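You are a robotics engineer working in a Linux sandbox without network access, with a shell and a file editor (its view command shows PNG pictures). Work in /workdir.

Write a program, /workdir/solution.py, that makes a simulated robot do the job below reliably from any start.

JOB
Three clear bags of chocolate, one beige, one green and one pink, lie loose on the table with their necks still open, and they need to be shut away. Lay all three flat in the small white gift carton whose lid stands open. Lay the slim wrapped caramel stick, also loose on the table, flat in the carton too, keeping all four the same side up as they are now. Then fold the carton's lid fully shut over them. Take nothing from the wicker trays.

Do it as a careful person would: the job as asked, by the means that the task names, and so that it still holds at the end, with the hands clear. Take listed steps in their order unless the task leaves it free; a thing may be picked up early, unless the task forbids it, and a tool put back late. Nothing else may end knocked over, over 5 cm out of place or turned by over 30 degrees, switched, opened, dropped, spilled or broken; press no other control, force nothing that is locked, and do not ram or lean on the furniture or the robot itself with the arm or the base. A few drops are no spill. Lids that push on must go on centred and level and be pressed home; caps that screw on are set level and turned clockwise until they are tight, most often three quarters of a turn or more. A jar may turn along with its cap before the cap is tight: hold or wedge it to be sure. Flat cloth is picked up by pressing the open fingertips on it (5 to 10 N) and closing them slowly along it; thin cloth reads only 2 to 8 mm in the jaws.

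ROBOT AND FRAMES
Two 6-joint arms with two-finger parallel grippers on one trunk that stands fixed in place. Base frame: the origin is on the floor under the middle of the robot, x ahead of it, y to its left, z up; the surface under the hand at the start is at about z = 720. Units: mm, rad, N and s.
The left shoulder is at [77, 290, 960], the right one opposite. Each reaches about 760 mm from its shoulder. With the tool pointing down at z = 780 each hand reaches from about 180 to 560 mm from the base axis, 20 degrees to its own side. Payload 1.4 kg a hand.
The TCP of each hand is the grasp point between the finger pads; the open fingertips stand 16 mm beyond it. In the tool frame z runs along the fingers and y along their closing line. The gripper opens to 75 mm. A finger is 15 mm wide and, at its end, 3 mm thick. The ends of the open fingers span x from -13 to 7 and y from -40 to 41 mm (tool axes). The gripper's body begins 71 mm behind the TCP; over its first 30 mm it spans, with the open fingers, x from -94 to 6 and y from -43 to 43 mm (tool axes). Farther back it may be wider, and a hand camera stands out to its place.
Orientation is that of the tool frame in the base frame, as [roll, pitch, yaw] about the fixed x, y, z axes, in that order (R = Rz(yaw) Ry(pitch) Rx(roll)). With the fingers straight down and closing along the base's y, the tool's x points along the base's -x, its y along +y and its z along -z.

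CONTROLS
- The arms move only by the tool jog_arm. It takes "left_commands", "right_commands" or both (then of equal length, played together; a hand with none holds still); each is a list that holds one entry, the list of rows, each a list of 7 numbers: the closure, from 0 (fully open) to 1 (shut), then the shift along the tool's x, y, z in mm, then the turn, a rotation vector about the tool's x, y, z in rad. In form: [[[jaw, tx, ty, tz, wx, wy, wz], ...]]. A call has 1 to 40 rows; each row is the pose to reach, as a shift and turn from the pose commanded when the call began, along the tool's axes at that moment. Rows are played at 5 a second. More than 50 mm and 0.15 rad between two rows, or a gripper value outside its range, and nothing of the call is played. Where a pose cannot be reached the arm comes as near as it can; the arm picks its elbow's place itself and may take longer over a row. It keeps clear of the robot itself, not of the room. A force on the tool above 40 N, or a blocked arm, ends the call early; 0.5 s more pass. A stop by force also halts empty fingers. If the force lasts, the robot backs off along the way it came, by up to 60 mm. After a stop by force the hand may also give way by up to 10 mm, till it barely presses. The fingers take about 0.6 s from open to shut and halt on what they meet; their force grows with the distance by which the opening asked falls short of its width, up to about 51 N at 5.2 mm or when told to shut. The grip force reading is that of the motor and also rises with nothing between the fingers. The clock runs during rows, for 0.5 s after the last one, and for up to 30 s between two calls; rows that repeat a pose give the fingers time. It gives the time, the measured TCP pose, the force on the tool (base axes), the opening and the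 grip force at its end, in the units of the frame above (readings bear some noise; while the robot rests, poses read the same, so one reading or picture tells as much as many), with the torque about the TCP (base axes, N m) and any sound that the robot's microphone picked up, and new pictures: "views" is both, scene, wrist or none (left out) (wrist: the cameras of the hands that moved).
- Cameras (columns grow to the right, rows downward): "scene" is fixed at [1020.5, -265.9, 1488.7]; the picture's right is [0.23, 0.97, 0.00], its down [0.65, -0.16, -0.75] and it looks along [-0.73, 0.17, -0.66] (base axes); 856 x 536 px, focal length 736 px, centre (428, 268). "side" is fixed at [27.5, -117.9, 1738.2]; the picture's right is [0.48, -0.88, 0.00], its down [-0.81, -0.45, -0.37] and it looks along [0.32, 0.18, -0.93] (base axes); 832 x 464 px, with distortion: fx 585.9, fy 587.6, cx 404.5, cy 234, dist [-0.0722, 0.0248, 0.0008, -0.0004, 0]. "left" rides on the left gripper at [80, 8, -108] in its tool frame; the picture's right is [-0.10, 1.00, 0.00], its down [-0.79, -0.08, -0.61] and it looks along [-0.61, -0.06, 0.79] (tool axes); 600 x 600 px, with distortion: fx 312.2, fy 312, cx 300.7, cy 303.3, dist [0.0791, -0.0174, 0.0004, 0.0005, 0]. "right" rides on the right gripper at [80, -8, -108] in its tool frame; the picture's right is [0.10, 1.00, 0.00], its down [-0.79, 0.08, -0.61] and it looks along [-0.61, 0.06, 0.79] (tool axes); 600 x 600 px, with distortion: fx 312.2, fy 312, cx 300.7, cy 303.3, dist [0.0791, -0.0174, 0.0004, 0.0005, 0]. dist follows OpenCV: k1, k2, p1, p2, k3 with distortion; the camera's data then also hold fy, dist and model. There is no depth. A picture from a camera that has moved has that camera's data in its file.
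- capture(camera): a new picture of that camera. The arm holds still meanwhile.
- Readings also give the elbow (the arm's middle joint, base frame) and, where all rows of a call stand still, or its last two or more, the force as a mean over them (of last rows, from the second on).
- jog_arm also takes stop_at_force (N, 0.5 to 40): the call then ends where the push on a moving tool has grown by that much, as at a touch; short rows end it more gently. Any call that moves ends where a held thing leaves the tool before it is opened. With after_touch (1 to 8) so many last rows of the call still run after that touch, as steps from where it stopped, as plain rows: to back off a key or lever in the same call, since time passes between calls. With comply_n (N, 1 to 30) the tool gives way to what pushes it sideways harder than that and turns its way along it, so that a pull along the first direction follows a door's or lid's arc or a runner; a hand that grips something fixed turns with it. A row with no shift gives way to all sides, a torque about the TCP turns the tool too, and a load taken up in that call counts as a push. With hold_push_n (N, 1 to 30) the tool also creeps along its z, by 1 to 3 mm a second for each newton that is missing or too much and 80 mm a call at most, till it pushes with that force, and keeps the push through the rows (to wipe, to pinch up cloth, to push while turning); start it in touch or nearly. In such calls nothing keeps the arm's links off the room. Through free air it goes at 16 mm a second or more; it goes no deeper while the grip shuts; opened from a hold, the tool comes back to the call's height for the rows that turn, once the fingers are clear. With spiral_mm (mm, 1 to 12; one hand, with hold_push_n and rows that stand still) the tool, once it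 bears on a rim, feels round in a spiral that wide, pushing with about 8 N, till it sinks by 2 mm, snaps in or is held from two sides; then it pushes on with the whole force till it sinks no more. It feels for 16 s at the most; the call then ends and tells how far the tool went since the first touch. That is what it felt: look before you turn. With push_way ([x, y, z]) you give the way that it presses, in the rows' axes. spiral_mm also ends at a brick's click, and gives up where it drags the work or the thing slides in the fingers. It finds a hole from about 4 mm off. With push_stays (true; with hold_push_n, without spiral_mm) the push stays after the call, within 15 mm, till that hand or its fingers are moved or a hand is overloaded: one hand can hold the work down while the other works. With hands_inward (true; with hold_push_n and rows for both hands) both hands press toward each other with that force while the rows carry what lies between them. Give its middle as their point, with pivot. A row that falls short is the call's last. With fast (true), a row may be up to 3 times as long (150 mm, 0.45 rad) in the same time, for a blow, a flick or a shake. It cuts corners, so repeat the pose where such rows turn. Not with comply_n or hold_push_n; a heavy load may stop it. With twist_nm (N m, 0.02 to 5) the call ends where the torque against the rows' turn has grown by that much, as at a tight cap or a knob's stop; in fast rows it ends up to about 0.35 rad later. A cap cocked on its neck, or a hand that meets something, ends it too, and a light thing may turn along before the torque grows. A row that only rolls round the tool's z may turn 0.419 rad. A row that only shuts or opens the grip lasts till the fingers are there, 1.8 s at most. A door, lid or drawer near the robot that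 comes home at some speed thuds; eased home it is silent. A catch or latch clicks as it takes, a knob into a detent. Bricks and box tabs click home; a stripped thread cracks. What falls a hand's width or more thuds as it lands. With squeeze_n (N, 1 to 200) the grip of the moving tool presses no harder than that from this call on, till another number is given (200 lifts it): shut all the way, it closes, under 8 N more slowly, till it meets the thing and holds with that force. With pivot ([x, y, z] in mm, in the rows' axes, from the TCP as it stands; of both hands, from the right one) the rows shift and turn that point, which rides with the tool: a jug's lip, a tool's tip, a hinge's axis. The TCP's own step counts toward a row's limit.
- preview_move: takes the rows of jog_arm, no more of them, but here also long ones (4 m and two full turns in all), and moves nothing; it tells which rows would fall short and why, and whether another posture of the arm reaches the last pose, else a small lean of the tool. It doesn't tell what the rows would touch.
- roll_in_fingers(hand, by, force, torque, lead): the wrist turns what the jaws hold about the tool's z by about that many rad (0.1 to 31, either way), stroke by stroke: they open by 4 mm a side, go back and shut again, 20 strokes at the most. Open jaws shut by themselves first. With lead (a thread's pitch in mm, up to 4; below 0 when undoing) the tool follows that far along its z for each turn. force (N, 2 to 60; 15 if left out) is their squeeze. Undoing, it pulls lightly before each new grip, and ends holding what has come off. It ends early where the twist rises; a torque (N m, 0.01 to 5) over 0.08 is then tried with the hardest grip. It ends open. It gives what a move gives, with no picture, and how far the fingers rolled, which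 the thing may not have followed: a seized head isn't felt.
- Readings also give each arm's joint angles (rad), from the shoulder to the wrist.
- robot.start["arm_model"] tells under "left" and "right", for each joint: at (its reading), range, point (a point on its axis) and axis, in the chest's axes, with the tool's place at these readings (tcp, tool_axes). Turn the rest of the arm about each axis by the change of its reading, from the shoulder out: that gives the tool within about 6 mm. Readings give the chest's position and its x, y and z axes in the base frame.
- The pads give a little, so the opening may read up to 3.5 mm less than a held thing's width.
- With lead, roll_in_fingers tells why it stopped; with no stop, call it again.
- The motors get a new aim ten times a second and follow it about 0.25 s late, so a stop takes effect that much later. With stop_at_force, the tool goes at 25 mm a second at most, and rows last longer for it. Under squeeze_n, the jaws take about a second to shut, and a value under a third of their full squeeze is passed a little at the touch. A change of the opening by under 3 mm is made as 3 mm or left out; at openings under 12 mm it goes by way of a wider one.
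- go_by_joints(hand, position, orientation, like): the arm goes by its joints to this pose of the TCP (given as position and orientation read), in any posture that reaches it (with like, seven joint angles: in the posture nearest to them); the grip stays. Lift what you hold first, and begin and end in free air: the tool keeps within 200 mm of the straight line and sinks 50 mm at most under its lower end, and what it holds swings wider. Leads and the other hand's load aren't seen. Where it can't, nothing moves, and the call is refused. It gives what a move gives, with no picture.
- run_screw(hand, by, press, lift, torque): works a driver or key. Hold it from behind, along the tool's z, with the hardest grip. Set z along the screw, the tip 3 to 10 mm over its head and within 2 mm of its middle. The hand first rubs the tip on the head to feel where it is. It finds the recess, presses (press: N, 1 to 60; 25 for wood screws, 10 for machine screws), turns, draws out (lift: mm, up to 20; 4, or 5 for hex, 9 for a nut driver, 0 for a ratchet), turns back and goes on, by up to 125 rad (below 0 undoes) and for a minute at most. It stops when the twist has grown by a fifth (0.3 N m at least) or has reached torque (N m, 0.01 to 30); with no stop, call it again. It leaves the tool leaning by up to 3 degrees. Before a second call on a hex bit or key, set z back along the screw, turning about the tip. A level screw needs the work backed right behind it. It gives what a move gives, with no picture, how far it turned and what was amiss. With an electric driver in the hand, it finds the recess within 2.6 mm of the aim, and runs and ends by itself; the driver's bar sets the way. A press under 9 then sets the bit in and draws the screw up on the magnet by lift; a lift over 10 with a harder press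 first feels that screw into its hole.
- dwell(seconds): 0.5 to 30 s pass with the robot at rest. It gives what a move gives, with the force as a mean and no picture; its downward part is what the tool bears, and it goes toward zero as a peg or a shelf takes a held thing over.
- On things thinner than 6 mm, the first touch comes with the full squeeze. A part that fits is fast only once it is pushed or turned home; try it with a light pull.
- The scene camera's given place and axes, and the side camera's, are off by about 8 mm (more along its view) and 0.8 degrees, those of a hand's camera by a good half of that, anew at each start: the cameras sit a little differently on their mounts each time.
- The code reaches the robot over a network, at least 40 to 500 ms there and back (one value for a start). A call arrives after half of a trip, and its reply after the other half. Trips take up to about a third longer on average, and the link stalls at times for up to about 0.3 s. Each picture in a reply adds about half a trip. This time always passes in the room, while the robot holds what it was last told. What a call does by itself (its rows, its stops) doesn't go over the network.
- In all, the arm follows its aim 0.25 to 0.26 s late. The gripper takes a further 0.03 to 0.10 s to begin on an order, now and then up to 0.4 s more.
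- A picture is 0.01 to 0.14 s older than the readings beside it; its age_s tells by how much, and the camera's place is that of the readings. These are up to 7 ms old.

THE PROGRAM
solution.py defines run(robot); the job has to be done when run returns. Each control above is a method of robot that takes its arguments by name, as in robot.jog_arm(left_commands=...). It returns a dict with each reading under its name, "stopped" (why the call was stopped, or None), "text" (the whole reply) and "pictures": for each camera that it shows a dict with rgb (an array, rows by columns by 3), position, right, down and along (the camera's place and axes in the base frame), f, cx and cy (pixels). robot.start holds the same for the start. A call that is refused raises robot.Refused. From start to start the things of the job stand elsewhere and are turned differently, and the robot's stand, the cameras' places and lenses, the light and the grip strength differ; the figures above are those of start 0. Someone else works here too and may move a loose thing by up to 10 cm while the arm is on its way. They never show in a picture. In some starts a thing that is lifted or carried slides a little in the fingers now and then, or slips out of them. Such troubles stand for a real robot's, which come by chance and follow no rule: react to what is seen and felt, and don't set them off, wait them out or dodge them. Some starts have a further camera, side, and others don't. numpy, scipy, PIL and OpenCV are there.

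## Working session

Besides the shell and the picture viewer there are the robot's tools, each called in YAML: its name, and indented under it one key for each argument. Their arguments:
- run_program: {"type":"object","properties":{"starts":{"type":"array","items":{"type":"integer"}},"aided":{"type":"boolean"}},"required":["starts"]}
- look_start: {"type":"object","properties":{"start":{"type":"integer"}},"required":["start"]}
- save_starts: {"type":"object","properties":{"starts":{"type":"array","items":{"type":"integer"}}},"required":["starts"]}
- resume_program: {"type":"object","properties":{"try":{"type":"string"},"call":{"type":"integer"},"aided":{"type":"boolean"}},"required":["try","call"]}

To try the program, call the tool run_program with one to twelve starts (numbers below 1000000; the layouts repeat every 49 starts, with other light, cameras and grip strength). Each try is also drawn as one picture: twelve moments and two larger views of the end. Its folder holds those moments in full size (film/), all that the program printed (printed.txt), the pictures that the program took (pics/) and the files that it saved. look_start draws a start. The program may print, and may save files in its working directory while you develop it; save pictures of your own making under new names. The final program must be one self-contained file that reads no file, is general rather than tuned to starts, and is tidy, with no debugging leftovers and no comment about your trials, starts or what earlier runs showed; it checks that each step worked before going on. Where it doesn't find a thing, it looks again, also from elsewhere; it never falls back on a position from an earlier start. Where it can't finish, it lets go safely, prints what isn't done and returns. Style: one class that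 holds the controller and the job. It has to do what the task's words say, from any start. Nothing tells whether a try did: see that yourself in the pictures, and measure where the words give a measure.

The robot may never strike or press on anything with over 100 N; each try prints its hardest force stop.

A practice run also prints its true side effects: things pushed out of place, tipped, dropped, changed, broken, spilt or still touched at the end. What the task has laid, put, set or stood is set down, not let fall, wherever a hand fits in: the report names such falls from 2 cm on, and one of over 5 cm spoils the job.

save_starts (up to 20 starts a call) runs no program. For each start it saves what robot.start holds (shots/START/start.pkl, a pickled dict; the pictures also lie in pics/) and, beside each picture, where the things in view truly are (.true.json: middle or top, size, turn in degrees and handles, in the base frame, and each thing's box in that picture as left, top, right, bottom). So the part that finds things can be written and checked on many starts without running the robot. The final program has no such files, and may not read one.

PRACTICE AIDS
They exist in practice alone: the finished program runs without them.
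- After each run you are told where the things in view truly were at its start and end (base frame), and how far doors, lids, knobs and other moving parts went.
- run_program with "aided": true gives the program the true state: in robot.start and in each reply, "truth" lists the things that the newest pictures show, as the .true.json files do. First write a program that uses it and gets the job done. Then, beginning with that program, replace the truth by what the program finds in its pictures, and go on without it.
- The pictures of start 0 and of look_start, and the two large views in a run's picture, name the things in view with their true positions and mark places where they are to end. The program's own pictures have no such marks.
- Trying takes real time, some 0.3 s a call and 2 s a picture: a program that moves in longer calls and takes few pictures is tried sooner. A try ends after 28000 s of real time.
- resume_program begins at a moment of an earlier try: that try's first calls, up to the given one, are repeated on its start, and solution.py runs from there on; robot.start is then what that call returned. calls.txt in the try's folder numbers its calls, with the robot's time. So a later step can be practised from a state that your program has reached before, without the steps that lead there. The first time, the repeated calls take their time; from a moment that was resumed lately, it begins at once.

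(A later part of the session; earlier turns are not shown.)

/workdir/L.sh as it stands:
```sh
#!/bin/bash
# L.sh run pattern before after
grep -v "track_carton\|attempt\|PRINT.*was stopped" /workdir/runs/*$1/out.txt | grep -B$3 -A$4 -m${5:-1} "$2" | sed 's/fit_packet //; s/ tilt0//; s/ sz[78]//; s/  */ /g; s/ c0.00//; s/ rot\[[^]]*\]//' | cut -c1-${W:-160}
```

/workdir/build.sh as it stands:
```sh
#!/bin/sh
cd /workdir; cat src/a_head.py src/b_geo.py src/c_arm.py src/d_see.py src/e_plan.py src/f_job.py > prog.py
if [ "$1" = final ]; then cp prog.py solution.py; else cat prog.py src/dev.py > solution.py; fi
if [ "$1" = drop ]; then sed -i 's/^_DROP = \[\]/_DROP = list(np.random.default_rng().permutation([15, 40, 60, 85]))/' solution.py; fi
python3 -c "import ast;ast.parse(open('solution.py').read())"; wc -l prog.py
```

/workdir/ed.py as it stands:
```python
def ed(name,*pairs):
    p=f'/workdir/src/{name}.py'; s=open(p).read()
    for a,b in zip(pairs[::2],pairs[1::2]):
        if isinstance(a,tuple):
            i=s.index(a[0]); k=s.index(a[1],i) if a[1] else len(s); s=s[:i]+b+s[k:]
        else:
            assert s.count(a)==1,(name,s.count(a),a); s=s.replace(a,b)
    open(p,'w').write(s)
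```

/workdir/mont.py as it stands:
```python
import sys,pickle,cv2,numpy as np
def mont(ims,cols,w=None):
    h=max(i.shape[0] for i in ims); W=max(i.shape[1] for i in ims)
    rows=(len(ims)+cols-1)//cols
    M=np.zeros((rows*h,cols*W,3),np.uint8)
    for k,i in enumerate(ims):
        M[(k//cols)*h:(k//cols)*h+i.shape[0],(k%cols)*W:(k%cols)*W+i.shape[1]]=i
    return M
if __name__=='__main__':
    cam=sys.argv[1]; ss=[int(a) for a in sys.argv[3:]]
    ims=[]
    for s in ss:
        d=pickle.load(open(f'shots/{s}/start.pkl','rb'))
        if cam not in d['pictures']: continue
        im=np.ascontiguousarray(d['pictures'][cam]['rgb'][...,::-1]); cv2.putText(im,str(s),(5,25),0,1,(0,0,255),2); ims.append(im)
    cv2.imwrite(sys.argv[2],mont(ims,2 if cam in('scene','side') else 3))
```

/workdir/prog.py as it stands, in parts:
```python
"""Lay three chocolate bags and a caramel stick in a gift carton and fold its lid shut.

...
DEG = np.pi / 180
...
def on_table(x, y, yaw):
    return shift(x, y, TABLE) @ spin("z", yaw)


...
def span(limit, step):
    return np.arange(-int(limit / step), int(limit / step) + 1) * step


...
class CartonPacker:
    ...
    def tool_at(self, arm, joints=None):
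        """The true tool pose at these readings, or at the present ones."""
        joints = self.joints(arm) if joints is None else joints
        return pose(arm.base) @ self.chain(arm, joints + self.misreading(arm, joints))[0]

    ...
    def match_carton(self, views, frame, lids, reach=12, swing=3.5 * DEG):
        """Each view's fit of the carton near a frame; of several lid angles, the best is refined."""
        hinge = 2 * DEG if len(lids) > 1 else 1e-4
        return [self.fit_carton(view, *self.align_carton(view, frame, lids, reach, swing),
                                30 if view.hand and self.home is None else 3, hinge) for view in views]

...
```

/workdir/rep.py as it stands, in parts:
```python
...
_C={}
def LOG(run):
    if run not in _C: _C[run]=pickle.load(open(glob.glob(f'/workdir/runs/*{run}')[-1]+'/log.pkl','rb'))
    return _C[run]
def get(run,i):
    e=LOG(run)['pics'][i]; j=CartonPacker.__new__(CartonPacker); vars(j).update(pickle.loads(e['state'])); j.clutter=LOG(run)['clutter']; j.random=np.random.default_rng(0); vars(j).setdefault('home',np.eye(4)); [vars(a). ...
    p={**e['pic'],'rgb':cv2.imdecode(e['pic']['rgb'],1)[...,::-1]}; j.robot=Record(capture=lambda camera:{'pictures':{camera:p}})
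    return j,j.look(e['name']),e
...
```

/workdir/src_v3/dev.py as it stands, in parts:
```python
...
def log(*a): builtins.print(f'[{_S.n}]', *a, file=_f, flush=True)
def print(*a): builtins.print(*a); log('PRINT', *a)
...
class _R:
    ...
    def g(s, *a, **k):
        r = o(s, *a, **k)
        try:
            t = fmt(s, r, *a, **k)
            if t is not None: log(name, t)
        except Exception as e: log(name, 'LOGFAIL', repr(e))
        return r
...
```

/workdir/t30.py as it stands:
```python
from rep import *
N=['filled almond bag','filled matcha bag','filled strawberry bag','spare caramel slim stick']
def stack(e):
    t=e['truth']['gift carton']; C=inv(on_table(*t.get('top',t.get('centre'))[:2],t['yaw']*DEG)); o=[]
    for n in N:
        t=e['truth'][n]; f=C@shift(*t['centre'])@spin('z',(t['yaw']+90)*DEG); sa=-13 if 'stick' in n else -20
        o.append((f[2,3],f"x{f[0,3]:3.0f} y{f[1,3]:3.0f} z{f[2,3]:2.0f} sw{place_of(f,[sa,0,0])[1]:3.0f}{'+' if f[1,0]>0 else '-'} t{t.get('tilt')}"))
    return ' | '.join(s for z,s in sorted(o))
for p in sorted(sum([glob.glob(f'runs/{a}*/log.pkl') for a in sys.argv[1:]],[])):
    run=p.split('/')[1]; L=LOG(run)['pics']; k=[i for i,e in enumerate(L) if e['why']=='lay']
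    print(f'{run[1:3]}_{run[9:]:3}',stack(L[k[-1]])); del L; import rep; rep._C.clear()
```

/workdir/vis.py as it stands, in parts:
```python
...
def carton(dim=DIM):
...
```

```bash
cd /workdir && export OMP_NUM_THREADS=1 OPENBLAS_NUM_THREADS=1; cat > t39.py <<'E'
from rep import *
run='019_start26'; j,v,e=get(run,30)
for m in LOG(run)['moves']:
    if 91<=m['n']<=102 or 165<=m['n']<=176:
        arm=j.arms[m['hand']]; g=j.tool_at(arm,m['W'][-1]); h=j.tool_at(arm,m['got']); s=j.tool_at(arm,m['here'])
        print(m['n'],m['why'],s[:3,3].round(1),g[:3,3].round(1),(h-g)[:3,3].round(1),((m['got']-m['W'][-1])*1e3).round(),(m['lead2']*1e3).round())
E
python3 t39.py
cat > t40.py <<'E'
from rep import *
import rep
R=[]
for p in sorted(glob.glob('runs/01[6789]*/log.pkl')):
    run=p.split('/')[1]; L=LOG(run)['pics']; o=[]
    K=[i for i,e in enumerate(L) if e['why']=='survey' and e['name']=='scene']
    for i in (K[1],K[len(K)//2+1]):
        j,v,e=get(run,i); t=e['truth']['gift carton']; C=inv(on_table(*t.get('top',t.get('centre'))[:2],t['yaw']*DEG))
        for lids in ([j.carton.lid], j.carton.lid+span(4.1*DEG,2*DEG)):
            f=j.match_carton([v],j.carton.frame,lids)[0]; o.append(f"{norm((C@f.frame)[:2,3]):.0f} s{f.share:.2f} l{f.lid/DEG:.0f}")
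    print(run[1:3]+'_'+run[9:],' | '.join(o)); rep._C.clear()
E
python3 t40.py
```

```text
91 travel [471.6  56.2 805.2] [489.7  49.3 790.9] [-0.2  0.5  0.4] [ 0. -2.  1.  1.  2.  2.] [-4. 10. -6.  5.  6. -5.]
92 slide [489.5  49.8 791.3] [489.7  49.3 786.9] [ 0.6 -1.2  0.5] [ 0. -0. -1. -3. -5. -1.] [-4. 10.  6. -5. -6. -5.]
93 slide [490.3  48.1 787.3] [489.7  49.3 765.8] [-0.7 -0.5  1.4] [ 0. -4.  0.  4. -4.  4.] [-4. 10.  6. -5.  6.  5.]
94 lower [489.   48.8 767.1] [489.7  49.3 756.8] [-2.4  1.2 -1.1] [ 0.  4. -5. 16. -2. -1.] [-4. 10.  6. -5.  6. -5.]
95 lower [487.3  50.5 755.6] [489.7  49.3 752.8] [ 0.8 -0.   2.7] [ 0. -3. -7. 11.  2. -0.] [-4. 10.  6. -5.  6.  5.]
96 lower [490.5  49.2 755.5] [489.7  49.3 748.8] [ 2.9 -1.4  5.6] [ 0. -8. -9.  7.  2.  2.] [-4. 10.  6. -5. -6.  5.]
97 lower [492.6  47.9 754.3] [489.7  49.3 744.8] [ 4.6 -2.9  9.4] [  0. -16. -10.   6.  -2.  -5.] [-4. 10.  6. -5. -6. -5.]
98 lower [494.3  46.4 754.2] [489.7  49.3 740.8] [ 5.9 -3.1 12.2] [  0. -21. -12.   9.   2.  -0.] [-4. 10.  6. -5.  6.  5.]
101 lift [496.2  45.9 754.9] [496.1  45.9 806.9] [-1.   0.7 -6.9] [ 0. 16. -1. -4. -0. -2.] [ -2. -10.  -6.   5.   2.   3.]
165 travel [463.6  60.1 800.6] [481.7  52.4 789.7] [0.  0.1 1.5] [ 2. -4. -0.  3.  6.  2.] [-4. 10. -6. -5. -6. -5.]
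166 slide [481.7  52.5 791.1] [481.7  52.4 785.7] [ 0.4 -0.4  0.5] [-1. -0. -3.  2. -5. -3.] [-4. 10.  6. -5. -6. -5.]
167 slide [482.2  52.  786.2] [481.7  52.4 781.6] [-0.1 -2.   1.5] [ 4. -3. -1.  0.  2.  6.] [ 4. 10.  6. -5.  6.  5.]
168 lower [481.6  50.4 783.1] [481.7  52.4 772.6] [ 1.3 -0.5  0.8] [-1.  1. -5.  1. -3. -3.] [-4. 10.  6. -5. -6. -5.]
169 lower [483.   51.8 773.3] [481.7  52.4 768.6] [ 0.8 -1.3  1.5] [ 1. -2. -2. -1. -1.  2.] [ 4. 10.  6. -5.  6.  5.]
170 lower [482.6  51.1 770.1] [481.7  52.4 764.6] [ 3.1 -2.1  4.4] [  1.  -7.  -1. -10.   1.  -1.] [ 3. 10.  6. -5.  6. -5.]
171 lower [484.8  50.2 768.9] [481.7  52.4 760.6] [ 4.8 -3.4  7.6] [  2. -13.   0. -16.   4.   4.] [ 2. 10.  6. -5.  5.  5.]
172 lower [486.5  48.9 768.1] [481.7  52.4 756.6] [ 6.1 -3.6 10.3] [ -1. -19.  -1. -14.  -3.  -3.] [-4. 10.  5.  5. -6. -5.]
175 lift [489.2  48.4 768.4] [489.1  48.5 803.5] [-1.4  0.5 -4.1] [ 0.  8.  1. -1. -2.  0.] [ -1. -10.  -6.   5.  -1.  -1.]
16_1 2 s0.99 l121 | 2 s0.99 l121 | 2 s0.98 l121 | 2 s0.98 l121
16_13 4 s0.85 l121 | 2 s0.94 l117 | 5 s0.87 l121 | 1 s0.96 l117
16_14 3 s0.94 l121 | 3 s0.93 l128 | 3 s0.95 l121 | 3 s0.93 l128
16_23 2 s0.94 l121 | 2 s0.94 l122 | 1 s0.94 l121 | 1 s0.96 l121
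16_26 3 s0.92 l121 | 2 s0.94 l122 | 2 s0.89 l121 | 2 s0.91 l122
16_5 5 s0.97 l121 | 4 s0.98 l121 | 4 s0.99 l121 | 4 s0.99 l121
17_11 2 s0.97 l121 | 1 s0.87 l129 | 3 s0.92 l121 | 3 s0.89 l123
17_12 2 s0.95 l121 | 3 s0.94 l120 | 40 s0.34 l121 | 41 s0.37 l126
17_15 4 s0.97 l121 | 4 s0.97 l121 | 4 s0.97 l121 | 4 s0.97 l121
17_17 1 s0.94 l121 | 2 s0.94 l119 | 1 s0.97 l121 | 2 s0.94 l119
17_6 3 s0.87 l121 | 1 s0.86 l123 | 4 s0.88 l121 | 1 s0.85 l124
17_9 3 s0.93 l121 | 3 s0.91 l121 | 4 s0.91 l121 | 5 s0.82 l127
18_19 1 s0.97 l121 | 1 s0.97 l122 | 1 s0.98 l121 | 1 s0.98 l125
18_21 4 s0.97 l121 | 3 s0.97 l122 | 3 s0.97 l121 | 3 s0.97 l121
18_24 1 s0.98 l121 | 1 s0.99 l120 | 1 s0.98 l121 | 1 s0.98 l121
18_27 3 s0.92 l121 | 3 s0.94 l119 | 3 s0.95 l121 | 4 s0.96 l119
18_60 2 s0.96 l121 | 2 s0.96 l121 | 58 s0.38 l121 | 42 s0.34 l115
18_8 7 s0.98 l121 | 8 s0.98 l120 | 8 s0.98 l121 | 8 s0.97 l121
19_19 2 s0.97 l121 | 2 s0.98 l126 | 2 s0.99 l121 | 2 s0.99 l125
19_22 3 s0.96 l121 | 3 s0.98 l119 | 3 s0.98 l121 | 4 s0.99 l118
19_26 2 s0.92 l121 | 2 s0.94 l121 | 3 s0.92 l121 | 3 s0.95 l122
19_27 3 s0.95 l121 | 3 s0.93 l120 | 3 s0.95 l121 | 4 s0.93 l120
19_60 1 s0.95 l121 | 1 s0.95 l121 | 2 s0.98 l121 | 2 s0.97 l121
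19_8 7 s0.98 l121 | 8 s0.99 l121 | 11 s0.95 l121 | 7 s0.96 l123
```

run_program:
  starts: [56,77,69,53,74,78]
  aided: true

```text
start 56: the program ran to its end; ended at 655 s after 278 calls; force stops 0; side effects: none; picture: runs/020_start56/film.png
truly, at the start (base frame, mm): filled almond bag middle [451.0, -163.0, 724.0], turned 51.0 degrees; gift carton top [567.0, -43.0, 722.0], turned 152.0 degrees; filled matcha bag middle [639.0, -184.0, 724.0], turned 128.0 degrees; filled strawberry bag middle [356.0, 193.0, 724.0], turned 74.0 degrees; spare caramel slim stick middle [507.0, 262.0, 723.0], turned -156.0 degrees; gift carton lid middle [493.0, -4.0, 810.0], turned to 120.1 degrees (shut 0.0, open 150.0); gift carton middle [567.0, -43.0, 739.0], turned 152.0 degrees; sponge middle [345.0, 488.0, 736.0]
truly, at the end (base frame, mm): filled almond bag middle [572.0, -40.0, 728.0], turned 150.0 degrees; gift carton top [569.0, -43.0, 722.0], turned 152.0 degrees; filled matcha bag middle [577.0, -38.0, 737.0], turned 153.0 degrees; filled strawberry bag middle [575.0, -37.0, 745.0], turned -29.0 degrees; spare caramel slim stick middle [575.0, -35.0, 753.0], turned -28.0 degrees; gift carton lid middle [572.0, -44.0, 759.0], turned to -0.0 degrees (shut 0.0, open 150.0); spray bottle trigger middle [431.0, 584.0, 945.0], turned to -0.0 degrees (shut 0.0, open 20.0); sponge middle [345.0, 488.0, 736.0]; spray bottle middle [467.0, 591.0, 855.0], turned 10.0 degrees
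truly, parts that move: gift carton lid turns from 0 (shut) to 150 (open) degrees: 120.1 at the start, -0 to 120.6 on the way, -0 at the end; spray bottle trigger turns from 0 (shut) to 20 (open) degrees: -0 at the start, -0 to -0 on the way, -0 at the end
The job is done.

start 77: the program ran to its end; ended at 664 s after 275 calls; force stops 0; side effects: none; picture: runs/020_start77/film.png
truly, at the start (base frame, mm): filled almond bag middle [250.0, 8.0, 724.0], turned 78.0 degrees; gift carton top [322.0, 154.0, 722.0], turned -90.0 degrees; filled matcha bag middle [245.0, -166.0, 724.0], turned -6.0 degrees; filled strawberry bag middle [221.0, 333.0, 724.0], turned -70.0 degrees; spare caramel slim stick middle [558.0, 359.0, 723.0], turned 82.0 degrees; gift carton lid middle [323.0, 70.0, 810.0], turned to 120.1 degrees (shut 0.0, open 150.0); gift carton middle [322.0, 154.0, 739.0], turned -90.0 degrees; sponge middle [524.0, 470.0, 736.0]; spray bottle trigger middle [649.0, 502.0, 945.0], turned to -0.0 degrees (shut 0.0, open 20.0)
truly, at the end (base frame, mm): filled almond bag middle [321.0, 159.0, 745.0], turned 91.0 degrees; gift carton top [322.0, 154.0, 722.0], turned -90.0 degrees; filled matcha bag middle [323.0, 153.0, 728.0], turned 92.0 degrees; filled strawberry bag middle [321.0, 156.0, 737.0], turned -91.0 degrees; spare caramel slim stick middle [318.0, 157.0, 753.0], turned 90.0 degrees; gift carton lid middle [322.0, 157.0, 759.0], turned to -0.0 degrees (shut 0.0, open 150.0); berry cake middle [361.0, -429.0, 760.0], turned -83.0 degrees; berry cake middle [390.0, -425.0, 759.0], turned -84.0 degrees; lemon cake middle [426.0, -418.0, 762.0], turned -84.0 degrees; lemon cake middle [455.0, -413.0, 762.0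], turned -84.0 degrees; gift carton middle [322.0, 154.0, 739.0], turned -90.0 degrees; cake menu card middle [332.0, -477.0, 757.0], turned -84.0 degrees; lemon cake middle [484.0, -409.0, 764.0], turned -84.0 degrees; pistachio cake middle [374.0, -484.0, 761.0], turned -84.0 degrees; pistachio cake middle [403.0, -480.0, 761.0], turned -84.0 degrees; white cake middle [434.0, -472.0, 762.0], turned -84.0 degrees
truly, parts that move: gift carton lid turns from 0 (shut) to 150 (open) degrees: 120.1 at the start, -0 to 120.6 on the way, -0 at the end; spray bottle trigger turns from 0 (shut) to 20 (open) degrees: -0 at the start, -0 to -0 on the way, -0 at the end
Setback: the left hand has missed the bag.
Setback: the left hand has missed the bag.
The job is done.

start 69: the program ran to its end; ended at 690 s after 252 calls; force stops 0; side effects: none; picture: runs/020_start69/film.png
truly, at the start (base frame, mm): filled almond bag middle [200.0, -231.0, 724.0], turned 52.0 degrees; gift carton top [389.0, 30.0, 722.0], turned -81.0 degrees; filled matcha bag middle [394.0, -252.0, 724.0], turned -118.0 degrees; filled strawberry bag middle [258.0, 207.0, 724.0], turned -121.0 degrees; spare caramel slim stick middle [574.0, 305.0, 723.0], turned -177.0 degrees; gift carton lid middle [403.0, -53.0, 810.0], turned to 120.1 degrees (shut 0.0, open 150.0); gift carton middle [389.0, 30.0, 739.0], turned -81.0 degrees; blueberry name card middle [543.0, -216.0, 734.0], turned -89.0 degrees; blueberry chocolate bar middle [594.0, -217.0, 755.0], turned -93.0 degrees; caramel name card middle [546.0, -284.0, 734.0], turned -89.0 degrees; lemon cake middle [353.0, -411.0, 762.0], turned -87.0 degrees; lemon cake middle [381.0, -408.0, 762.0], turned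 -87.0 degrees; lemon cake middle [411.0, -406.0, 764.0], turned -87.0 degrees; blueberry chocolate bar middle [615.0, -220.0, 756.0], turned -93.0 degrees; berry cake middle [316.0, -417.0, 759.0], turned -87.0 degrees; berry cake middle [287.0, -419.0, 760.0], turned -86.0 degrees
truly, at the end (base frame, mm): filled almond bag middle [389.0, 27.0, 745.0], turned 99.0 degrees; gift carton top [389.0, 30.0, 722.0], turned -81.0 degrees; filled matcha bag middle [387.0, 28.0, 728.0], turned -81.0 degrees; filled strawberry bag middle [390.0, 28.0, 737.0], turned -80.0 degrees; spare caramel slim stick middle [381.0, 26.0, 753.0], turned 98.0 degrees; gift carton lid middle [389.0, 33.0, 759.0], turned to -0.0 degrees (shut 0.0, open 150.0); lemon cake middle [353.0, -411.0, 762.0], turned -87.0 degrees; lemon cake middle [381.0, -408.0, 762.0], turned -87.0 degrees; berry cake middle [316.0, -417.0, 759.0], turned -87.0 degrees; berry cake middle [287.0, -419.0, 760.0], turned -86.0 degrees; lemon cake middle [411.0, -406.0, 764.0], turned -87.0 degrees; white cake middle [357.0, -465.0, 762.0], turned -87.0 degrees; white cake middle [389.0, -461.0, 764.0], turned -87.0 degrees; pistachio cake middle [327.0, -473.0, 761.0], turned -87.0 degrees; white cake middle [421.0, -459.0, 768.0], turned -87.0 degrees; pistachio cake middle [297.0, -475.0, 761.0], turned -87.0 degrees
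truly, parts that move: gift carton lid turns from 0 (shut) to 150 (open) degrees: 120.1 at the start, -0 to 120.7 on the way, -0 at the end; spray bottle trigger turns from 0 (shut) to 20 (open) degrees: -0 at the start, -0 to -0 on the way, -0 at the end
Setback: the bag is not where it was seen.
The job is done.

start 53: the program ran to its end; ended at 586 s after 249 calls; force stops 0; side effects: none; picture: runs/020_start53/film.png
truly, at the start (base frame, mm): filled almond bag middle [236.0, -280.0, 724.0], turned 172.0 degrees; gift carton top [300.0, -4.0, 722.0], turned -179.0 degrees; filled matcha bag middle [422.0, -215.0, 724.0], turned -120.0 degrees; filled strawberry bag middle [333.0, 204.0, 724.0], turned -59.0 degrees; spare caramel slim stick middle [484.0, 237.0, 723.0], turned -152.0 degrees; gift carton lid middle [216.0, -5.0, 810.0], turned to 120.1 degrees (shut 0.0, open 150.0); gift carton middle [300.0, -4.0, 739.0], turned -179.0 degrees; sponge middle [506.0, 445.0, 736.0]
truly, at the end (base frame, mm): filled almond bag middle [332.0, -3.0, 745.0], turned -170.0 degrees; gift carton top [336.0, -1.0, 722.0], turned -170.0 degrees; filled matcha bag middle [331.0, -1.0, 737.0], turned 11.0 degrees; filled strawberry bag middle [332.0, 0.0, 728.0], turned -171.0 degrees; spare caramel slim stick middle [334.0, -8.0, 753.0], turned -170.0 degrees; gift carton lid middle [339.0, 0.0, 759.0], turned to -0.0 degrees (shut 0.0, open 150.0); berry cake middle [327.0, -451.0, 760.0], turned -84.0 degrees; lemon cake middle [393.0, -441.0, 762.0], turned -85.0 degrees; berry cake middle [357.0, -448.0, 759.0], turned -85.0 degrees; lemon cake middle [422.0, -436.0, 762.0], turned -85.0 degrees; lemon cake middle [451.0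, -433.0, 764.0], turned -85.0 degrees; cake menu card middle [298.0, -498.0, 757.0], turned -85.0 degrees; white cake middle [400.0, -495.0, 762.0], turned -85.0 degrees; pistachio cake middle [339.0, -506.0, 761.0], turned -85.0 degrees; pistachio cake middle [369.0, -503.0, 761.0], turned -85.0 degrees; white cake middle [431.0, -490.0, 764.0], turned -85.0 degrees
truly, parts that move: gift carton lid turns from 0 (shut) to 150 (open) degrees: 120.1 at the start, -0 to 120.8 on the way, -0 at the end; spray bottle trigger turns from 0 (shut) to 20 (open) degrees: -0 at the start, -0 to -0 on the way, -0 at the end
Setback: the right arm was stopped: stopped in row 24 (right hand): the held thing left the tool; the commanded pose is now the measured one.
The job is done.

start 74: the program ran to its end; ended at 515 s after 219 calls; force stops 0; side effects: none; picture: runs/020_start74/film.png
truly, at the start (base frame, mm): filled almond bag middle [468.0, -228.0, 724.0], turned -131.0 degrees; gift carton top [526.0, 32.0, 722.0], turned -127.0 degrees; filled matcha bag middle [278.0, -261.0, 724.0], turned -87.0 degrees; filled strawberry bag middle [317.0, 280.0, 724.0], turned -48.0 degrees; spare caramel slim stick middle [544.0, 267.0, 723.0], turned -9.0 degrees; gift carton lid middle [475.0, -35.0, 810.0], turned to 120.1 degrees (shut 0.0, open 150.0); gift carton middle [526.0, 32.0, 739.0], turned -127.0 degrees; berry cake middle [370.0, -414.0, 760.0], turned -86.0 degrees; berry cake middle [400.0, -411.0, 759.0], turned -86.0 degrees; lemon cake middle [436.0, -405.0, 762.0], turned -86.0 degrees; lemon cake middle [464.0, -401.0, 762.0], turned -86.0 degrees; lemon cake middle [494.0, -399.0, 764.0], turned -86.0 degrees; cake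 menu card middle [339.0, -461.0, 757.0], turned -86.0 degrees; blueberry name card middle [624.0, -207.0, 734.0], turned -88.0 degrees; pistachio cake middle [381.0, -469.0, 761.0], turned -86.0 degrees; pistachio cake middle [411.0, -467.0, 761.0], turned -86.0 degrees
truly, at the end (base frame, mm): filled almond bag middle [534.0, 37.0, 737.0], turned -127.0 degrees; gift carton top [527.0, 32.0, 722.0], turned -128.0 degrees; filled matcha bag middle [536.0, 37.0, 745.0], turned 51.0 degrees; filled strawberry bag middle [526.0, 33.0, 728.0], turned -127.0 degrees; spare caramel slim stick middle [532.0, 32.0, 753.0], turned -130.0 degrees; gift carton lid middle [529.0, 35.0, 759.0], turned to -0.0 degrees (shut 0.0, open 150.0); berry cake middle [370.0, -414.0, 760.0], turned -86.0 degrees; berry cake middle [400.0, -411.0, 759.0], turned -86.0 degrees; lemon cake middle [436.0, -405.0, 762.0], turned -86.0 degrees; lemon cake middle [464.0, -401.0, 762.0], turned -86.0 degrees; cake menu card middle [339.0, -461.0, 757.0], turned -86.0 degrees; pistachio cake middle [381.0, -469.0, 761.0], turned -86.0 degrees; pistachio cake middle [411.0, -467.0, 761.0], turned -86.0 degrees; lemon cake middle [494.0, -399.0, 764.0], turned -86.0 degrees; white cake middle [441.0, -459.0, 762.0], turned -86.0 degrees; white cake middle [473.0, -455.0, 764.0], turned -86.0 degrees
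truly, parts that move: gift carton lid turns from 0 (shut) to 150 (open) degrees: 120.1 at the start, -0 to 120.6 on the way, -0 at the end; spray bottle trigger turns from 0 (shut) to 20 (open) degrees: -0 at the start, -0 to -0 on the way, -0 at the end
The job is done.

start 78: the program ran to its end; ended at 476 s after 208 calls; force stops 0; side effects: none; picture: runs/020_start78/film.png
truly, at the start (base frame, mm): filled almond bag middle [363.0, -112.0, 724.0], turned 6.0 degrees; gift carton top [435.0, 142.0, 722.0], turned 50.0 degrees; filled matcha bag middle [424.0, -256.0, 724.0], turned -79.0 degrees; filled strawberry bag middle [417.0, 335.0, 724.0], turned -79.0 degrees; spare caramel slim stick middle [652.0, 271.0, 723.0], turned -100.0 degrees; gift carton lid middle [488.0, 206.0, 810.0], turned to 120.1 degrees (shut 0.0, open 150.0); berry cake middle [355.0, -428.0, 760.0], turned -89.0 degrees; cake menu card middle [322.0, -474.0, 757.0], turned -89.0 degrees; berry cake middle [384.0, -427.0, 759.0], turned -89.0 degrees; pistachio cake middle [363.0, -484.0, 761.0], turned -89.0 degrees; pistachio cake middle [392.0, -483.0, 761.0], turned -89.0 degrees; lemon cake middle [421.0, -423.0, 762.0], turned -89.0 degrees; white cake middle [424.0, -477.0, 762.0], turned -89.0 degrees; lemon cake middle [450.0, -421.0, 762.0], turned -89.0 degrees; white cake middle [456.0, -474.0, 764.0], turned -89.0 degrees; dark cake middle [403.0, -536.0, 757.0], turned -88.0 degrees
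truly, at the end (base frame, mm): filled almond bag middle [435.0, 144.0, 728.0], turned 51.0 degrees; gift carton top [435.0, 142.0, 722.0], turned 50.0 degrees; filled matcha bag middle [439.0, 141.0, 745.0], turned 52.0 degrees; filled strawberry bag middle [436.0, 144.0, 737.0], turned -124.0 degrees; spare caramel slim stick middle [444.0, 136.0, 753.0], turned -130.0 degrees; gift carton lid middle [433.0, 139.0, 759.0], turned to -0.0 degrees (shut 0.0, open 150.0); berry cake middle [355.0, -428.0, 760.0], turned -89.0 degrees; berry cake middle [384.0, -427.0, 759.0], turned -89.0 degrees; lemon cake middle [421.0, -423.0, 762.0], turned -89.0 degrees; lemon cake middle [450.0, -421.0, 762.0], turned -89.0 degrees; cake menu card middle [322.0, -474.0, 757.0], turned -89.0 degrees; pistachio cake middle [363.0, -484.0, 761.0], turned -89.0 degrees; lemon cake middle [479.0, -420.0, 764.0], turned -89.0 degrees; pistachio cake middle [392.0, -483.0, 761.0], turned -89.0 degrees; white cake middle [424.0, -477.0, 762.0], turned -89.0 degrees; white cake middle [456.0, -474.0, 764.0], turned -89.0 degrees
truly, parts that move: gift carton lid turns from 0 (shut) to 150 (open) degrees: 120.1 at the start, -0 to 120.6 on the way, -0 at the end; spray bottle trigger turns from 0 (shut) to 20 (open) degrees: -0 at the start, -0 to -0 on the way, -0 at the end
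The job is done.
```

```bash
cd /workdir && export OMP_NUM_THREADS=1 OPENBLAS_NUM_THREADS=1; rm -rf runs/*/pics; python3 t30.py 020 | sed 's/ sw *-*[0-9]*[+-]//g; s/ t0//g'; W=130 ./L.sh 020_start77 "missed" 8 22
```

```text
20_53  x  4 y -1 z 8 | x  4 y -0 z17 | x  4 y  2 z25 | x  2 y  7 z33
20_56  x -1 y -4 z 8 | x -5 y -8 z17 | x -3 y -9 z25 | x -3 y -9 z33
20_69  x  2 y -2 z 8 | x  2 y  1 z17 | x  3 y -0 z25 | x  3 y -9 z33
20_74  x -0 y -1 z 8 | x -8 y  2 z17 | x-10 y  3 z25 | x -3 y  4 z33
20_77  x  1 y  1 z 8 | x -2 y -1 z17 | x -4 y -1 z25 | x -3 y -4 z33
20_78  x  2 y  1 z 8 | x  2 y  1 z17 | x  2 y -4 z25 | x  1 y-11 z33
[79] note_packets p27 car 2.43 [559. 364.] | bag 2.22 [245. 5.] | bag 2.20 [215. 336.]
[79] plan_grip 3.2 left p-7 s-30 l0 a-12 w75 
[81] best_packet p28 refind o0.67 s0.70 r0.04 t1.23 ERR almond [-1.6 -2.5 11. ]/-1.5
[81] plan_grip 3.9 left p-7 s-30 l4 a-12 w75 
[81] plan_nudge none
[83] best_packet p29 refind o0.64 s0.70 r0.05 t1.24 ERR almond [ 0.6 -2.6 11. ]/-1.5
[90] lower h5.5 d[0.4 0.2] F[2.5, -3.8, 1.6]
[91] set_jaw w18.5
[91] PRINT Setback: the left hand has missed the bag.
[99] note_packets p33 car 2.43 [559. 364.] | bag 2.20 [215. 336.] | bag 2.16 [246. 18.]
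[99] plan_grip 3.8 left p-15 s-30 l0 a5 w75 
[101] best_packet p34 refind o0.71 s0.59 r0.04 t1.21 ERR almond [-0.7 -1.7 11. ]/-0.5
[101] plan_grip 5.3 left p-15 s-30 l4 a5 w75 
[101] plan_nudge none
[103] best_packet p35 refind o0.66 s0.49 r0.04 t1.09 ERR almond [-0.5 -2.4 11. ]/-2.0
[110] lower h7.1 d[ 0.9 -0.4] F[-4.2, 5.4, 2.0]
[111] set_jaw w0.0
[111] PRINT Setback: the left hand has missed the bag.
[119] note_packets p39 car 2.44 [559. 364.] | bag 2.20 [215. 336.] | bag 1.93 [255. 31.]
[119] plan_grip 4.6 left p-30 s0 l0 a5 w70 RELAY [280. 300. 720.]/90.0
[121] best_packet p40 refind o0.84 s0.75 r0.18 t1.48 ERR strawberry [-4.2 2.6 8. ]/-0.5
[121] plan_grip 4.4 left p-30 s0 l0 a5 w70 RELAY [280. 300. 720.]/90.0
[121] plan_nudge none
[124] best_packet p41 refind o0.84 s0.72 r0.18 t1.44 ERR strawberry [-4.1 1.9 8. ]/-0.5
[125] slide miss[ 1.6 0.3 -1.3]
[130] lower h6.0 d[-1.1 -0.8] F[1.7, 1.1, -2.0]
[131] set_jaw w43.2
[133] p42 pick o0.47 s0.74 r0.18 c0.92 t1.66 moved[ 1. -0. 0.]/-0.0 ERR strawberry [-2.8 2.1 4.4]/0.2 tilt1
[142] lower h5.6 d[-0.3 -2.7] F[1.2, 0.6, 0.5]
[150] note_packets p46 car 2.44 [559. 364.] | bag 2.35 [282. 299.] | bag 1.94 [256. 30.]
[150] plan_grip 0.0 left p7 s0 l0 a-12 w70 
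```

```bash
cd /workdir && python3 - <<'E'
import glob,re
n=0
for p in sorted(glob.glob('runs/01[4-9]*/out.txt')+glob.glob('runs/02*/out.txt')):
    g=h=None
    for l in open(p):
        if 'plan_grip' in l: g=l.split('plan_grip')[1].split('RELAY')[0].strip(); h=None
        if ' lower ' in l: h=l.split()[2]
        m=re.search(r'set_jaw w([\d.]+)',l)
        if m and g and h:
            w=float(m[1]); ok=38<w<53 or 23<w<34
            if not re.search(r' l-?0 ',g) or not ok: print(p[6:8],p.split('start')[1][:2],g,h,w)
            else: n+=1
            g=None
print(n)
E
```

```text
14 1/ 5.1 right p23 s0 l4 a-12 w56 h8.7 0.0
14 1/ 2.5 left p23 s45 l0 a5 w75 h6.0 0.0
14 1/ 0.8 left p7 s-15 l0 a-12 w61 h-2.7 9.5
14 6/ 3.2 right p23 s-10 l0 a-12 w74 h-0.3 9.3
14 6/ 5.8 right p23 s-10 l4 a-28 w74 h4.7 9.9
14 6/ 3.6 right p30 s-10 l0 a-28 w74 h1.2 9.6
15 10 3.6 left p-15 s10 l-4 a5 w60 h7.3 41.2
15 18 0.0 left p15 s0 l0 a-12 w70 h5.1 0.0
15 9/ 2.4 left p30 s30 l0 a5 w75 h15.3 0.0
16 23 5.7 right p45 s10 l4 a-45 w60 h6.5 27.9
16 23 9.8 right p-30 s30 l-4 a-28 w75 h10.2 43.1
17 6/ 4.8 left p7 s0 l4 a-12 w56 h-4.8 42.0
18 27 4.9 right p45 s-20 l4 a-28 w75 h7.5 42.9
19 26 5.4 left p38 s30 l4 a5 w70 h4.1 28.4
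19 27 5.2 right p30 s-10 l4 a-45 w74 h7.6 0.4
19 27 6.8 right p-30 s0 l-4 a-45 w70 h10.1 43.3
20 77 3.9 left p-7 s-30 l4 a-12 w75 h5.5 18.5
20 77 5.3 left p-15 s-30 l4 a5 w75 h7.1 0.0
20 77 6.4 left p7 s10 l4 a-45 w60 h3.4 43.2
183
```

```bash
cd /workdir && python3 - <<'E'
from ed import ed
ed('f_job','''        for _ in range(5):
            try:''','''        for _ in range(7):
            try:''')
ed('e_plan','abs(lean) / (4 * DEG) + (spare','abs(lean) / (2.5 * DEG) + (spare')
E
./build.sh; awk 'length>110' prog.py; rm -rf src_v4; cp -r src src_v4
```

```text
1460 prog.py
```

run_program:
  starts: [67,72,59,65,51,63]
  aided: true

```text
start 67: the program ran to its end; ended at 1468 s after 507 calls; force stops 0; side effects: spare stick tipped; gift carton was pushed out of place; spare stick was dropped, not set down; spare stick doesn't lie flat; spare caramel slim stick was let fall 5 cm into its place; picture: runs/021_start67/film.png
truly, at the start (base frame, mm): filled almond bag middle [241.0, -142.0, 724.0], turned 88.0 degrees; gift carton top [322.0, -20.0, 722.0], turned -109.0 degrees; filled matcha bag middle [218.0, -238.0, 724.0], turned -66.0 degrees; filled strawberry bag middle [267.0, 191.0, 724.0], turned -42.0 degrees; spare caramel slim stick middle [422.0, 85.0, 723.0], turned -90.0 degrees; gift carton lid middle [295.0, -100.0, 810.0], turned to 120.1 degrees (shut 0.0, open 150.0); gift carton middle [322.0, -20.0, 739.0], turned -109.0 degrees; paper cup middle [626.0, 21.0, 759.0], turned -94.0 degrees; paper cup middle [599.0, -77.0, 759.0], turned -94.0 degrees; blueberry name card middle [557.0, -332.0, 734.0], turned -96.0 degrees; berry cake middle [277.0, -500.0, 760.0], turned -94.0 degrees; lemon cake middle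 [372.0, -502.0, 762.0], turned -94.0 degrees; lemon cake middle [402.0, -504.0, 764.0], turned -94.0 degrees; blueberry chocolate bar middle [607.0, -340.0, 755.0], turned -100.0 degrees; caramel name card middle [551.0, -400.0, 734.0], turned -96.0 degrees; blueberry chocolate bar middle [627.0, -346.0, 756.0], turned -101.0 degrees
truly, at the end (base frame, mm): filled almond bag middle [511.0, 236.0, 745.0], turned -33.0 degrees; gift carton top [512.0, 234.0, 722.0], turned -37.0 degrees; filled matcha bag middle [513.0, 233.0, 737.0], turned 134.0 degrees; filled strawberry bag middle [511.0, 229.0, 728.0], turned -39.0 degrees; spare caramel slim stick middle [470.0, 246.0, 734.0], turned 143.0 degrees; gift carton lid middle [595.0, 170.0, 789.0], turned to 150.0 degrees (shut 0.0, open 150.0); gift carton middle [512.0, 234.0, 739.0], turned -37.0 degrees; blueberry name card middle [557.0, -332.0, 734.0], turned -96.0 degrees; cake menu card middle [240.0, -543.0, 757.0], turned -94.0 degrees; caramel name card middle [551.0, -400.0, 734.0], turned -96.0 degrees; blueberry chocolate bar middle [607.0, -340.0, 755.0], turned -100.0 degrees; caramel chocolate bar middle [600.0, -407.0, 755.0], turned -100.0 degrees; orange name card middle [544.0, -468.0, 734.0], turned -96.0 degrees; sponge middle [597.0, 353.0, 736.0]; blueberry chocolate bar middle [627.0, -346.0, 756.0], turned -101.0 degrees; dark cake middle [396.0, -608.0, 766.0], turned -95.0 degrees
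truly, parts that move: gift carton lid turns from 0 (shut) to 150 (open) degrees: 120.1 at the start, 107.5 to 150 on the way, 150 at the end; spray bottle trigger turns from 0 (shut) to 20 (open) degrees: -0 at the start, -0 to -0 on the way, -0 at the end
Setback: the bag can't be laid in as it is held.
Setback: the bag can't be laid in as it is held.
Setback: the left arm was stopped: stopped in row 11 (left hand): the held thing left the tool; the commanded pose is now the measured one.
Setback: the caramel stick is not where it was left.
Setback: the caramel stick is not where it was seen.
Setback: the caramel stick is not where it was seen.
Setback: the caramel stick is not where it was seen.
Setback: the caramel stick is not where it was seen.
Setback: the caramel stick is not where it was seen.
Not done: laying the caramel stick in, shutting the lid.

start 72: the program ran to its end; ended at 623 s after 258 calls; force stops 0; side effects: none; picture: runs/021_start72/film.png
truly, at the start (base frame, mm): filled almond bag middle [213.0, -49.0, 724.0], turned 19.0 degrees; gift carton top [445.0, 61.0, 722.0], turned -100.0 degrees; filled matcha bag middle [327.0, -93.0, 724.0], turned 176.0 degrees; filled strawberry bag middle [221.0, 248.0, 724.0], turned 49.0 degrees; spare caramel slim stick middle [566.0, 356.0, 723.0], turned 127.0 degrees; gift carton lid middle [431.0, -21.0, 810.0], turned to 120.1 degrees (shut 0.0, open 150.0); gift carton middle [445.0, 61.0, 739.0], turned -100.0 degrees; blueberry name card middle [592.0, -214.0, 734.0], turned -91.0 degrees; berry cake middle [329.0, -409.0, 760.0], turned -88.0 degrees; berry cake middle [359.0, -408.0, 759.0], turned -89.0 degrees; lemon cake middle [395.0, -404.0, 762.0],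 turned -88.0 degrees; lemon cake middle [424.0, -401.0, 762.0], turned -89.0 degrees; lemon cake middle [454.0, -400.0, 764.0], turned -89.0 degrees; blueberry chocolate bar middle [643.0, -217.0, 755.0], turned -95.0 degrees; caramel name card middle [592.0, -282.0, 734.0], turned -91.0 degrees; sponge middle [565.0, 473.0, 736.0]
truly, at the end (base frame, mm): filled almond bag middle [466.0, 53.0, 745.0], turned 83.0 degrees; gift carton top [453.0, 58.0, 722.0], turned -97.0 degrees; filled matcha bag middle [456.0, 60.0, 728.0], turned -97.0 degrees; filled strawberry bag middle [457.0, 60.0, 737.0], turned 82.0 degrees; spare caramel slim stick middle [455.0, 50.0, 753.0], turned 81.0 degrees; gift carton lid middle [454.0, 61.0, 759.0], turned to -0.0 degrees (shut 0.0, open 150.0); berry cake middle [329.0, -409.0, 760.0], turned -88.0 degrees; berry cake middle [359.0, -408.0, 759.0], turned -89.0 degrees; lemon cake middle [395.0, -404.0, 762.0], turned -88.0 degrees; lemon cake middle [424.0, -401.0, 762.0], turned -89.0 degrees; lemon cake middle [454.0, -400.0, 764.0], turned -89.0 degrees; cake menu card middle [297.0, -455.0, 757.0], turned -89.0 degrees; pistachio cake middle [338.0, -465.0, 761.0], turned -89.0 degrees; pistachio cake middle [368.0, -464.0, 761.0], turned -89.0 degrees; white cake middle [399.0, -458.0, 762.0], turned -89.0 degrees; white cake middle [431.0, -455.0, 764.0], turned -89.0 degrees
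truly, parts that move: gift carton lid turns from 0 (shut) to 150 (open) degrees: 120.1 at the start, -0 to 121.1 on the way, -0 at the end; spray bottle trigger turns from 0 (shut) to 20 (open) degrees: -0 at the start, -0 to -0 on the way, -0 at the end
Setback: the bag is not where it was seen.
Setback: the left arm was stopped: stopped in row 9 (left hand): the held thing left the tool; the commanded pose is now the measured one.
The job is done.

start 59: the program ran to its end; ended at 522 s after 224 calls; force stops 0; side effects: none; picture: runs/021_start59/film.png
truly, at the start (base frame, mm): filled almond bag middle [223.0, 20.0, 724.0], turned -167.0 degrees; gift carton top [323.0, 123.0, 722.0], turned -1.0 degrees; filled matcha bag middle [329.0, -159.0, 724.0], turned 144.0 degrees; filled strawberry bag middle [246.0, 367.0, 724.0], turned 123.0 degrees; spare caramel slim stick middle [451.0, 332.0, 723.0], turned -67.0 degrees; gift carton lid middle [407.0, 122.0, 810.0], turned to 120.1 degrees (shut 0.0, open 150.0); gift carton middle [323.0, 123.0, 739.0], turned -1.0 degrees; sponge middle [515.0, 498.0, 736.0]; blueberry name card middle [589.0, -186.0, 734.0], turned -87.0 degrees; spray bottle trigger middle [641.0, 529.0, 945.0], turned to -0.0 degrees (shut 0.0, open 20.0); berry cake middle [341.0, -398.0, 760.0], turned -84.0 degrees; berry cake middle [370.0, -395.0, 759.0], turned -85.0 degrees; lemon cake middle [406.0, -388.0, 762.0], turned -84.0 degrees
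truly, at the end (base frame, mm): filled almond bag middle [319.0, 131.0, 745.0], turned 179.0 degrees; gift carton top [320.0, 125.0, 722.0], turned -1.0 degrees; filled matcha bag middle [322.0, 125.0, 728.0], turned 179.0 degrees; filled strawberry bag middle [323.0, 127.0, 737.0], turned -1.0 degrees; spare caramel slim stick middle [318.0, 124.0, 753.0], turned 179.0 degrees; gift carton lid middle [316.0, 125.0, 759.0], turned to -0.0 degrees (shut 0.0, open 150.0); berry cake middle [341.0, -398.0, 760.0], turned -84.0 degrees; berry cake middle [370.0, -395.0, 759.0], turned -85.0 degrees; lemon cake middle [406.0, -388.0, 762.0], turned -84.0 degrees; lemon cake middle [435.0, -384.0, 762.0], turned -85.0 degrees; lemon cake middle [464.0, -381.0, 764.0], turned -85.0 degrees; cake menu card middle [311.0, -446.0, 757.0], turned -85.0 degrees; pistachio cake middle [353.0, -454.0, 761.0], turned -85.0 degrees; pistachio cake middle [383.0, -451.0, 761.0], turned -85.0 degrees; white cake middle [413.0, -442.0, 762.0], turned -85.0 degrees; white cake middle [445.0, -437.0, 764.0], turned -85.0 degrees
truly, parts that move: gift carton lid turns from 0 (shut) to 150 (open) degrees: 120.1 at the start, -0 to 120.9 on the way, -0 at the end; spray bottle trigger turns from 0 (shut) to 20 (open) degrees: -0 at the start, -0 to -0 on the way, -0 at the end
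Setback: the left arm was stopped: stopped in row 5 (left hand): the held thing left the tool; the commanded pose is now the measured one.
The job is done.

start 65: the program ran to its end; ended at 541 s after 239 calls; force stops 0; side effects: none; picture: runs/021_start65/film.png
truly, at the start (base frame, mm): filled almond bag middle [311.0, -25.0, 724.0], turned -87.0 degrees; gift carton top [358.0, 119.0, 722.0], turned -128.0 degrees; filled matcha bag middle [306.0, -138.0, 724.0], turned 47.0 degrees; filled strawberry bag middle [273.0, 395.0, 724.0], turned 27.0 degrees; spare caramel slim stick middle [592.0, 288.0, 723.0], turned 141.0 degrees; gift carton lid middle [306.0, 53.0, 810.0], turned to 120.1 degrees (shut 0.0, open 150.0); berry cake middle [291.0, -457.0, 760.0], turned -87.0 degrees; berry cake middle [320.0, -455.0, 759.0], turned -88.0 degrees; lemon cake middle [357.0, -450.0, 762.0], turned -87.0 degrees; lemon cake middle [386.0, -447.0, 762.0], turned -88.0 degrees; lemon cake middle [415.0, -445.0, 764.0], turned -87.0 degrees; pistachio cake middle [300.0, -513.0, 761.0], turned -88.0 degrees; pistachio cake middle [330.0, -511.0, 761.0], turned -88.0 degrees; cake menu card middle [259.0, -503.0, 757.0], turned -88.0 degrees; white cake middle [361.0, -504.0, 762.0], turned -88.0 degrees; white cake middle [393.0, -501.0, 764.0], turned -87.0 degrees
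truly, at the end (base frame, mm): filled almond bag middle [363.0, 117.0, 745.0], turned 50.0 degrees; gift carton top [357.0, 117.0, 722.0], turned -128.0 degrees; filled matcha bag middle [358.0, 122.0, 737.0], turned 50.0 degrees; filled strawberry bag middle [356.0, 120.0, 728.0], turned 51.0 degrees; spare caramel slim stick middle [355.0, 119.0, 753.0], turned 53.0 degrees; gift carton lid middle [359.0, 120.0, 759.0], turned to -0.0 degrees (shut 0.0, open 150.0); lemon cake middle [357.0, -450.0, 762.0], turned -87.0 degrees; lemon cake middle [386.0, -447.0, 762.0], turned -88.0 degrees; berry cake middle [320.0, -455.0, 759.0], turned -88.0 degrees; lemon cake middle [415.0, -445.0, 764.0], turned -87.0 degrees; berry cake middle [291.0, -457.0, 760.0], turned -87.0 degrees; white cake middle [361.0, -504.0, 762.0], turned -88.0 degrees; white cake middle [393.0, -501.0, 764.0], turned -87.0 degrees; white cake middle [424.0, -499.0, 768.0], turned -88.0 degrees; pistachio cake middle [330.0, -511.0, 761.0], turned -88.0 degrees; pistachio cake middle [300.0, -513.0, 761.0], turned -88.0 degrees
truly, parts that move: gift carton lid turns from 0 (shut) to 150 (open) degrees: 120.1 at the start, -0 to 120.6 on the way, -0 at the end; spray bottle trigger turns from 0 (shut) to 20 (open) degrees: -0 at the start, -0 to -0 on the way, -0 at the end
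Setback: the bag is not where it was seen.
The job is done.

start 51: the program ran to its end; ended at 538 s after 234 calls; force stops 0; side effects: none; picture: runs/021_start51/film.png
truly, at the start (base frame, mm): filled almond bag middle [496.0, -148.0, 724.0], turned -118.0 degrees; gift carton top [455.0, 37.0, 722.0], turned -100.0 degrees; filled matcha bag middle [362.0, -268.0, 724.0], turned -54.0 degrees; filled strawberry bag middle [381.0, 188.0, 724.0], turned -18.0 degrees; spare caramel slim stick middle [662.0, 140.0, 723.0], turned 135.0 degrees; gift carton lid middle [441.0, -46.0, 810.0], turned to 120.1 degrees (shut 0.0, open 150.0); berry cake middle [315.0, -506.0, 760.0], turned -93.0 degrees; cake menu card middle [279.0, -549.0, 757.0], turned -94.0 degrees; berry cake middle [345.0, -508.0, 759.0], turned -94.0 degrees; pistachio cake middle [319.0, -563.0, 761.0], turned -94.0 degrees; lemon cake middle [381.0, -506.0, 762.0], turned -93.0 degrees; pistachio cake middle [348.0, -565.0, 761.0], turned -94.0 degrees; white cake middle [380.0, -561.0, 762.0], turned -94.0 degrees; lemon cake middle [410.0, -506.0, 762.0], turned -94.0 degrees; white cake middle [412.0, -561.0, 764.0], turned -93.0 degrees; lemon cake middle [440.0, -508.0, 764.0], turned -93.0 degrees
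truly, at the end (base frame, mm): filled almond bag middle [461.0, 40.0, 745.0], turned -102.0 degrees; gift carton top [456.0, 37.0, 722.0], turned -100.0 degrees; filled matcha bag middle [466.0, 40.0, 737.0], turned -102.0 degrees; filled strawberry bag middle [455.0, 36.0, 728.0], turned -101.0 degrees; spare caramel slim stick middle [447.0, 41.0, 753.0], turned 78.0 degrees; gift carton lid middle [456.0, 40.0, 759.0], turned to -0.0 degrees (shut 0.0, open 150.0); berry cake middle [315.0, -506.0, 760.0], turned -93.0 degrees; berry cake middle [345.0, -508.0, 759.0], turned -94.0 degrees; lemon cake middle [381.0, -506.0, 762.0], turned -93.0 degrees; lemon cake middle [410.0, -506.0, 762.0], turned -94.0 degrees; lemon cake middle [440.0, -508.0, 764.0], turned -93.0 degrees; cake menu card middle [279.0, -549.0, 757.0], turned -94.0 degrees; pistachio cake middle [319.0, -563.0, 761.0], turned -94.0 degrees; white cake middle [380.0, -561.0, 762.0], turned -94.0 degrees; pistachio cake middle [348.0, -565.0, 761.0], turned -94.0 degrees; white cake middle [412.0, -561.0, 764.0], turned -93.0 degrees
truly, parts that move: gift carton lid turns from 0 (shut) to 150 (open) degrees: 120.1 at the start, -0 to 120.6 on the way, -0 at the end; spray bottle trigger turns from 0 (shut) to 20 (open) degrees: -0 at the start, -0 to -0 on the way, -0 at the end
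Setback: the bag is not where it was seen.
The job is done.

start 63: the program ran to its end; ended at 597 s after 233 calls; force stops 0; side effects: none; picture: runs/021_start63/film.png
truly, at the start (base frame, mm): filled almond bag middle [348.0, -98.0, 724.0], turned -92.0 degrees; gift carton top [307.0, 45.0, 722.0], turned 178.0 degrees; filled matcha bag middle [300.0, -295.0, 724.0], turned 34.0 degrees; filled strawberry bag middle [284.0, 209.0, 724.0], turned -5.0 degrees; spare caramel slim stick middle [545.0, 90.0, 723.0], turned -94.0 degrees; gift carton lid middle [223.0, 47.0, 810.0], turned to 120.1 degrees (shut 0.0, open 150.0); gift carton middle [307.0, 45.0, 739.0], turned 178.0 degrees; blueberry name card middle [615.0, -284.0, 734.0], turned -92.0 degrees; berry cake middle [350.0, -475.0, 760.0], turned -89.0 degrees; berry cake middle [379.0, -474.0, 759.0], turned -90.0 degrees; lemon cake middle [416.0, -470.0, 762.0], turned -89.0 degrees; lemon cake middle [445.0, -468.0, 762.0], turned -90.0 degrees; lemon cake middle [475.0, -467.0, 764.0], turned -89.0 degrees
truly, at the end (base frame, mm): filled almond bag middle [325.0, 46.0, 745.0], turned -4.0 degrees; gift carton top [334.0, 47.0, 722.0], turned 175.0 degrees; filled matcha bag middle [327.0, 50.0, 728.0], turned 174.0 degrees; filled strawberry bag middle [326.0, 49.0, 737.0], turned -4.0 degrees; spare caramel slim stick middle [328.0, 41.0, 753.0], turned 176.0 degrees; gift carton lid middle [337.0, 47.0, 759.0], turned to -0.0 degrees (shut 0.0, open 150.0); berry cake middle [350.0, -475.0, 760.0], turned -89.0 degrees; berry cake middle [379.0, -474.0, 759.0], turned -90.0 degrees; lemon cake middle [416.0, -470.0, 762.0], turned -89.0 degrees;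 lemon cake middle [445.0, -468.0, 762.0], turned -90.0 degrees; lemon cake middle [475.0, -467.0, 764.0], turned -89.0 degrees; cake menu card middle [316.0, -520.0, 757.0], turned -90.0 degrees; pistachio cake middle [357.0, -531.0, 761.0], turned -90.0 degrees; pistachio cake middle [387.0, -531.0, 761.0], turned -90.0 degrees; white cake middle [418.0, -525.0, 762.0], turned -90.0 degrees; white cake middle [450.0, -522.0, 764.0], turned -89.0 degrees
truly, parts that move: gift carton lid turns from 0 (shut) to 150 (open) degrees: 120.1 at the start, -0 to 120.7 on the way, -0 at the end; spray bottle trigger turns from 0 (shut) to 20 (open) degrees: -0 at the start, -0 to -0 on the way, -0 at the end
Setback: the bag is not where it was seen.
The job is done.
```

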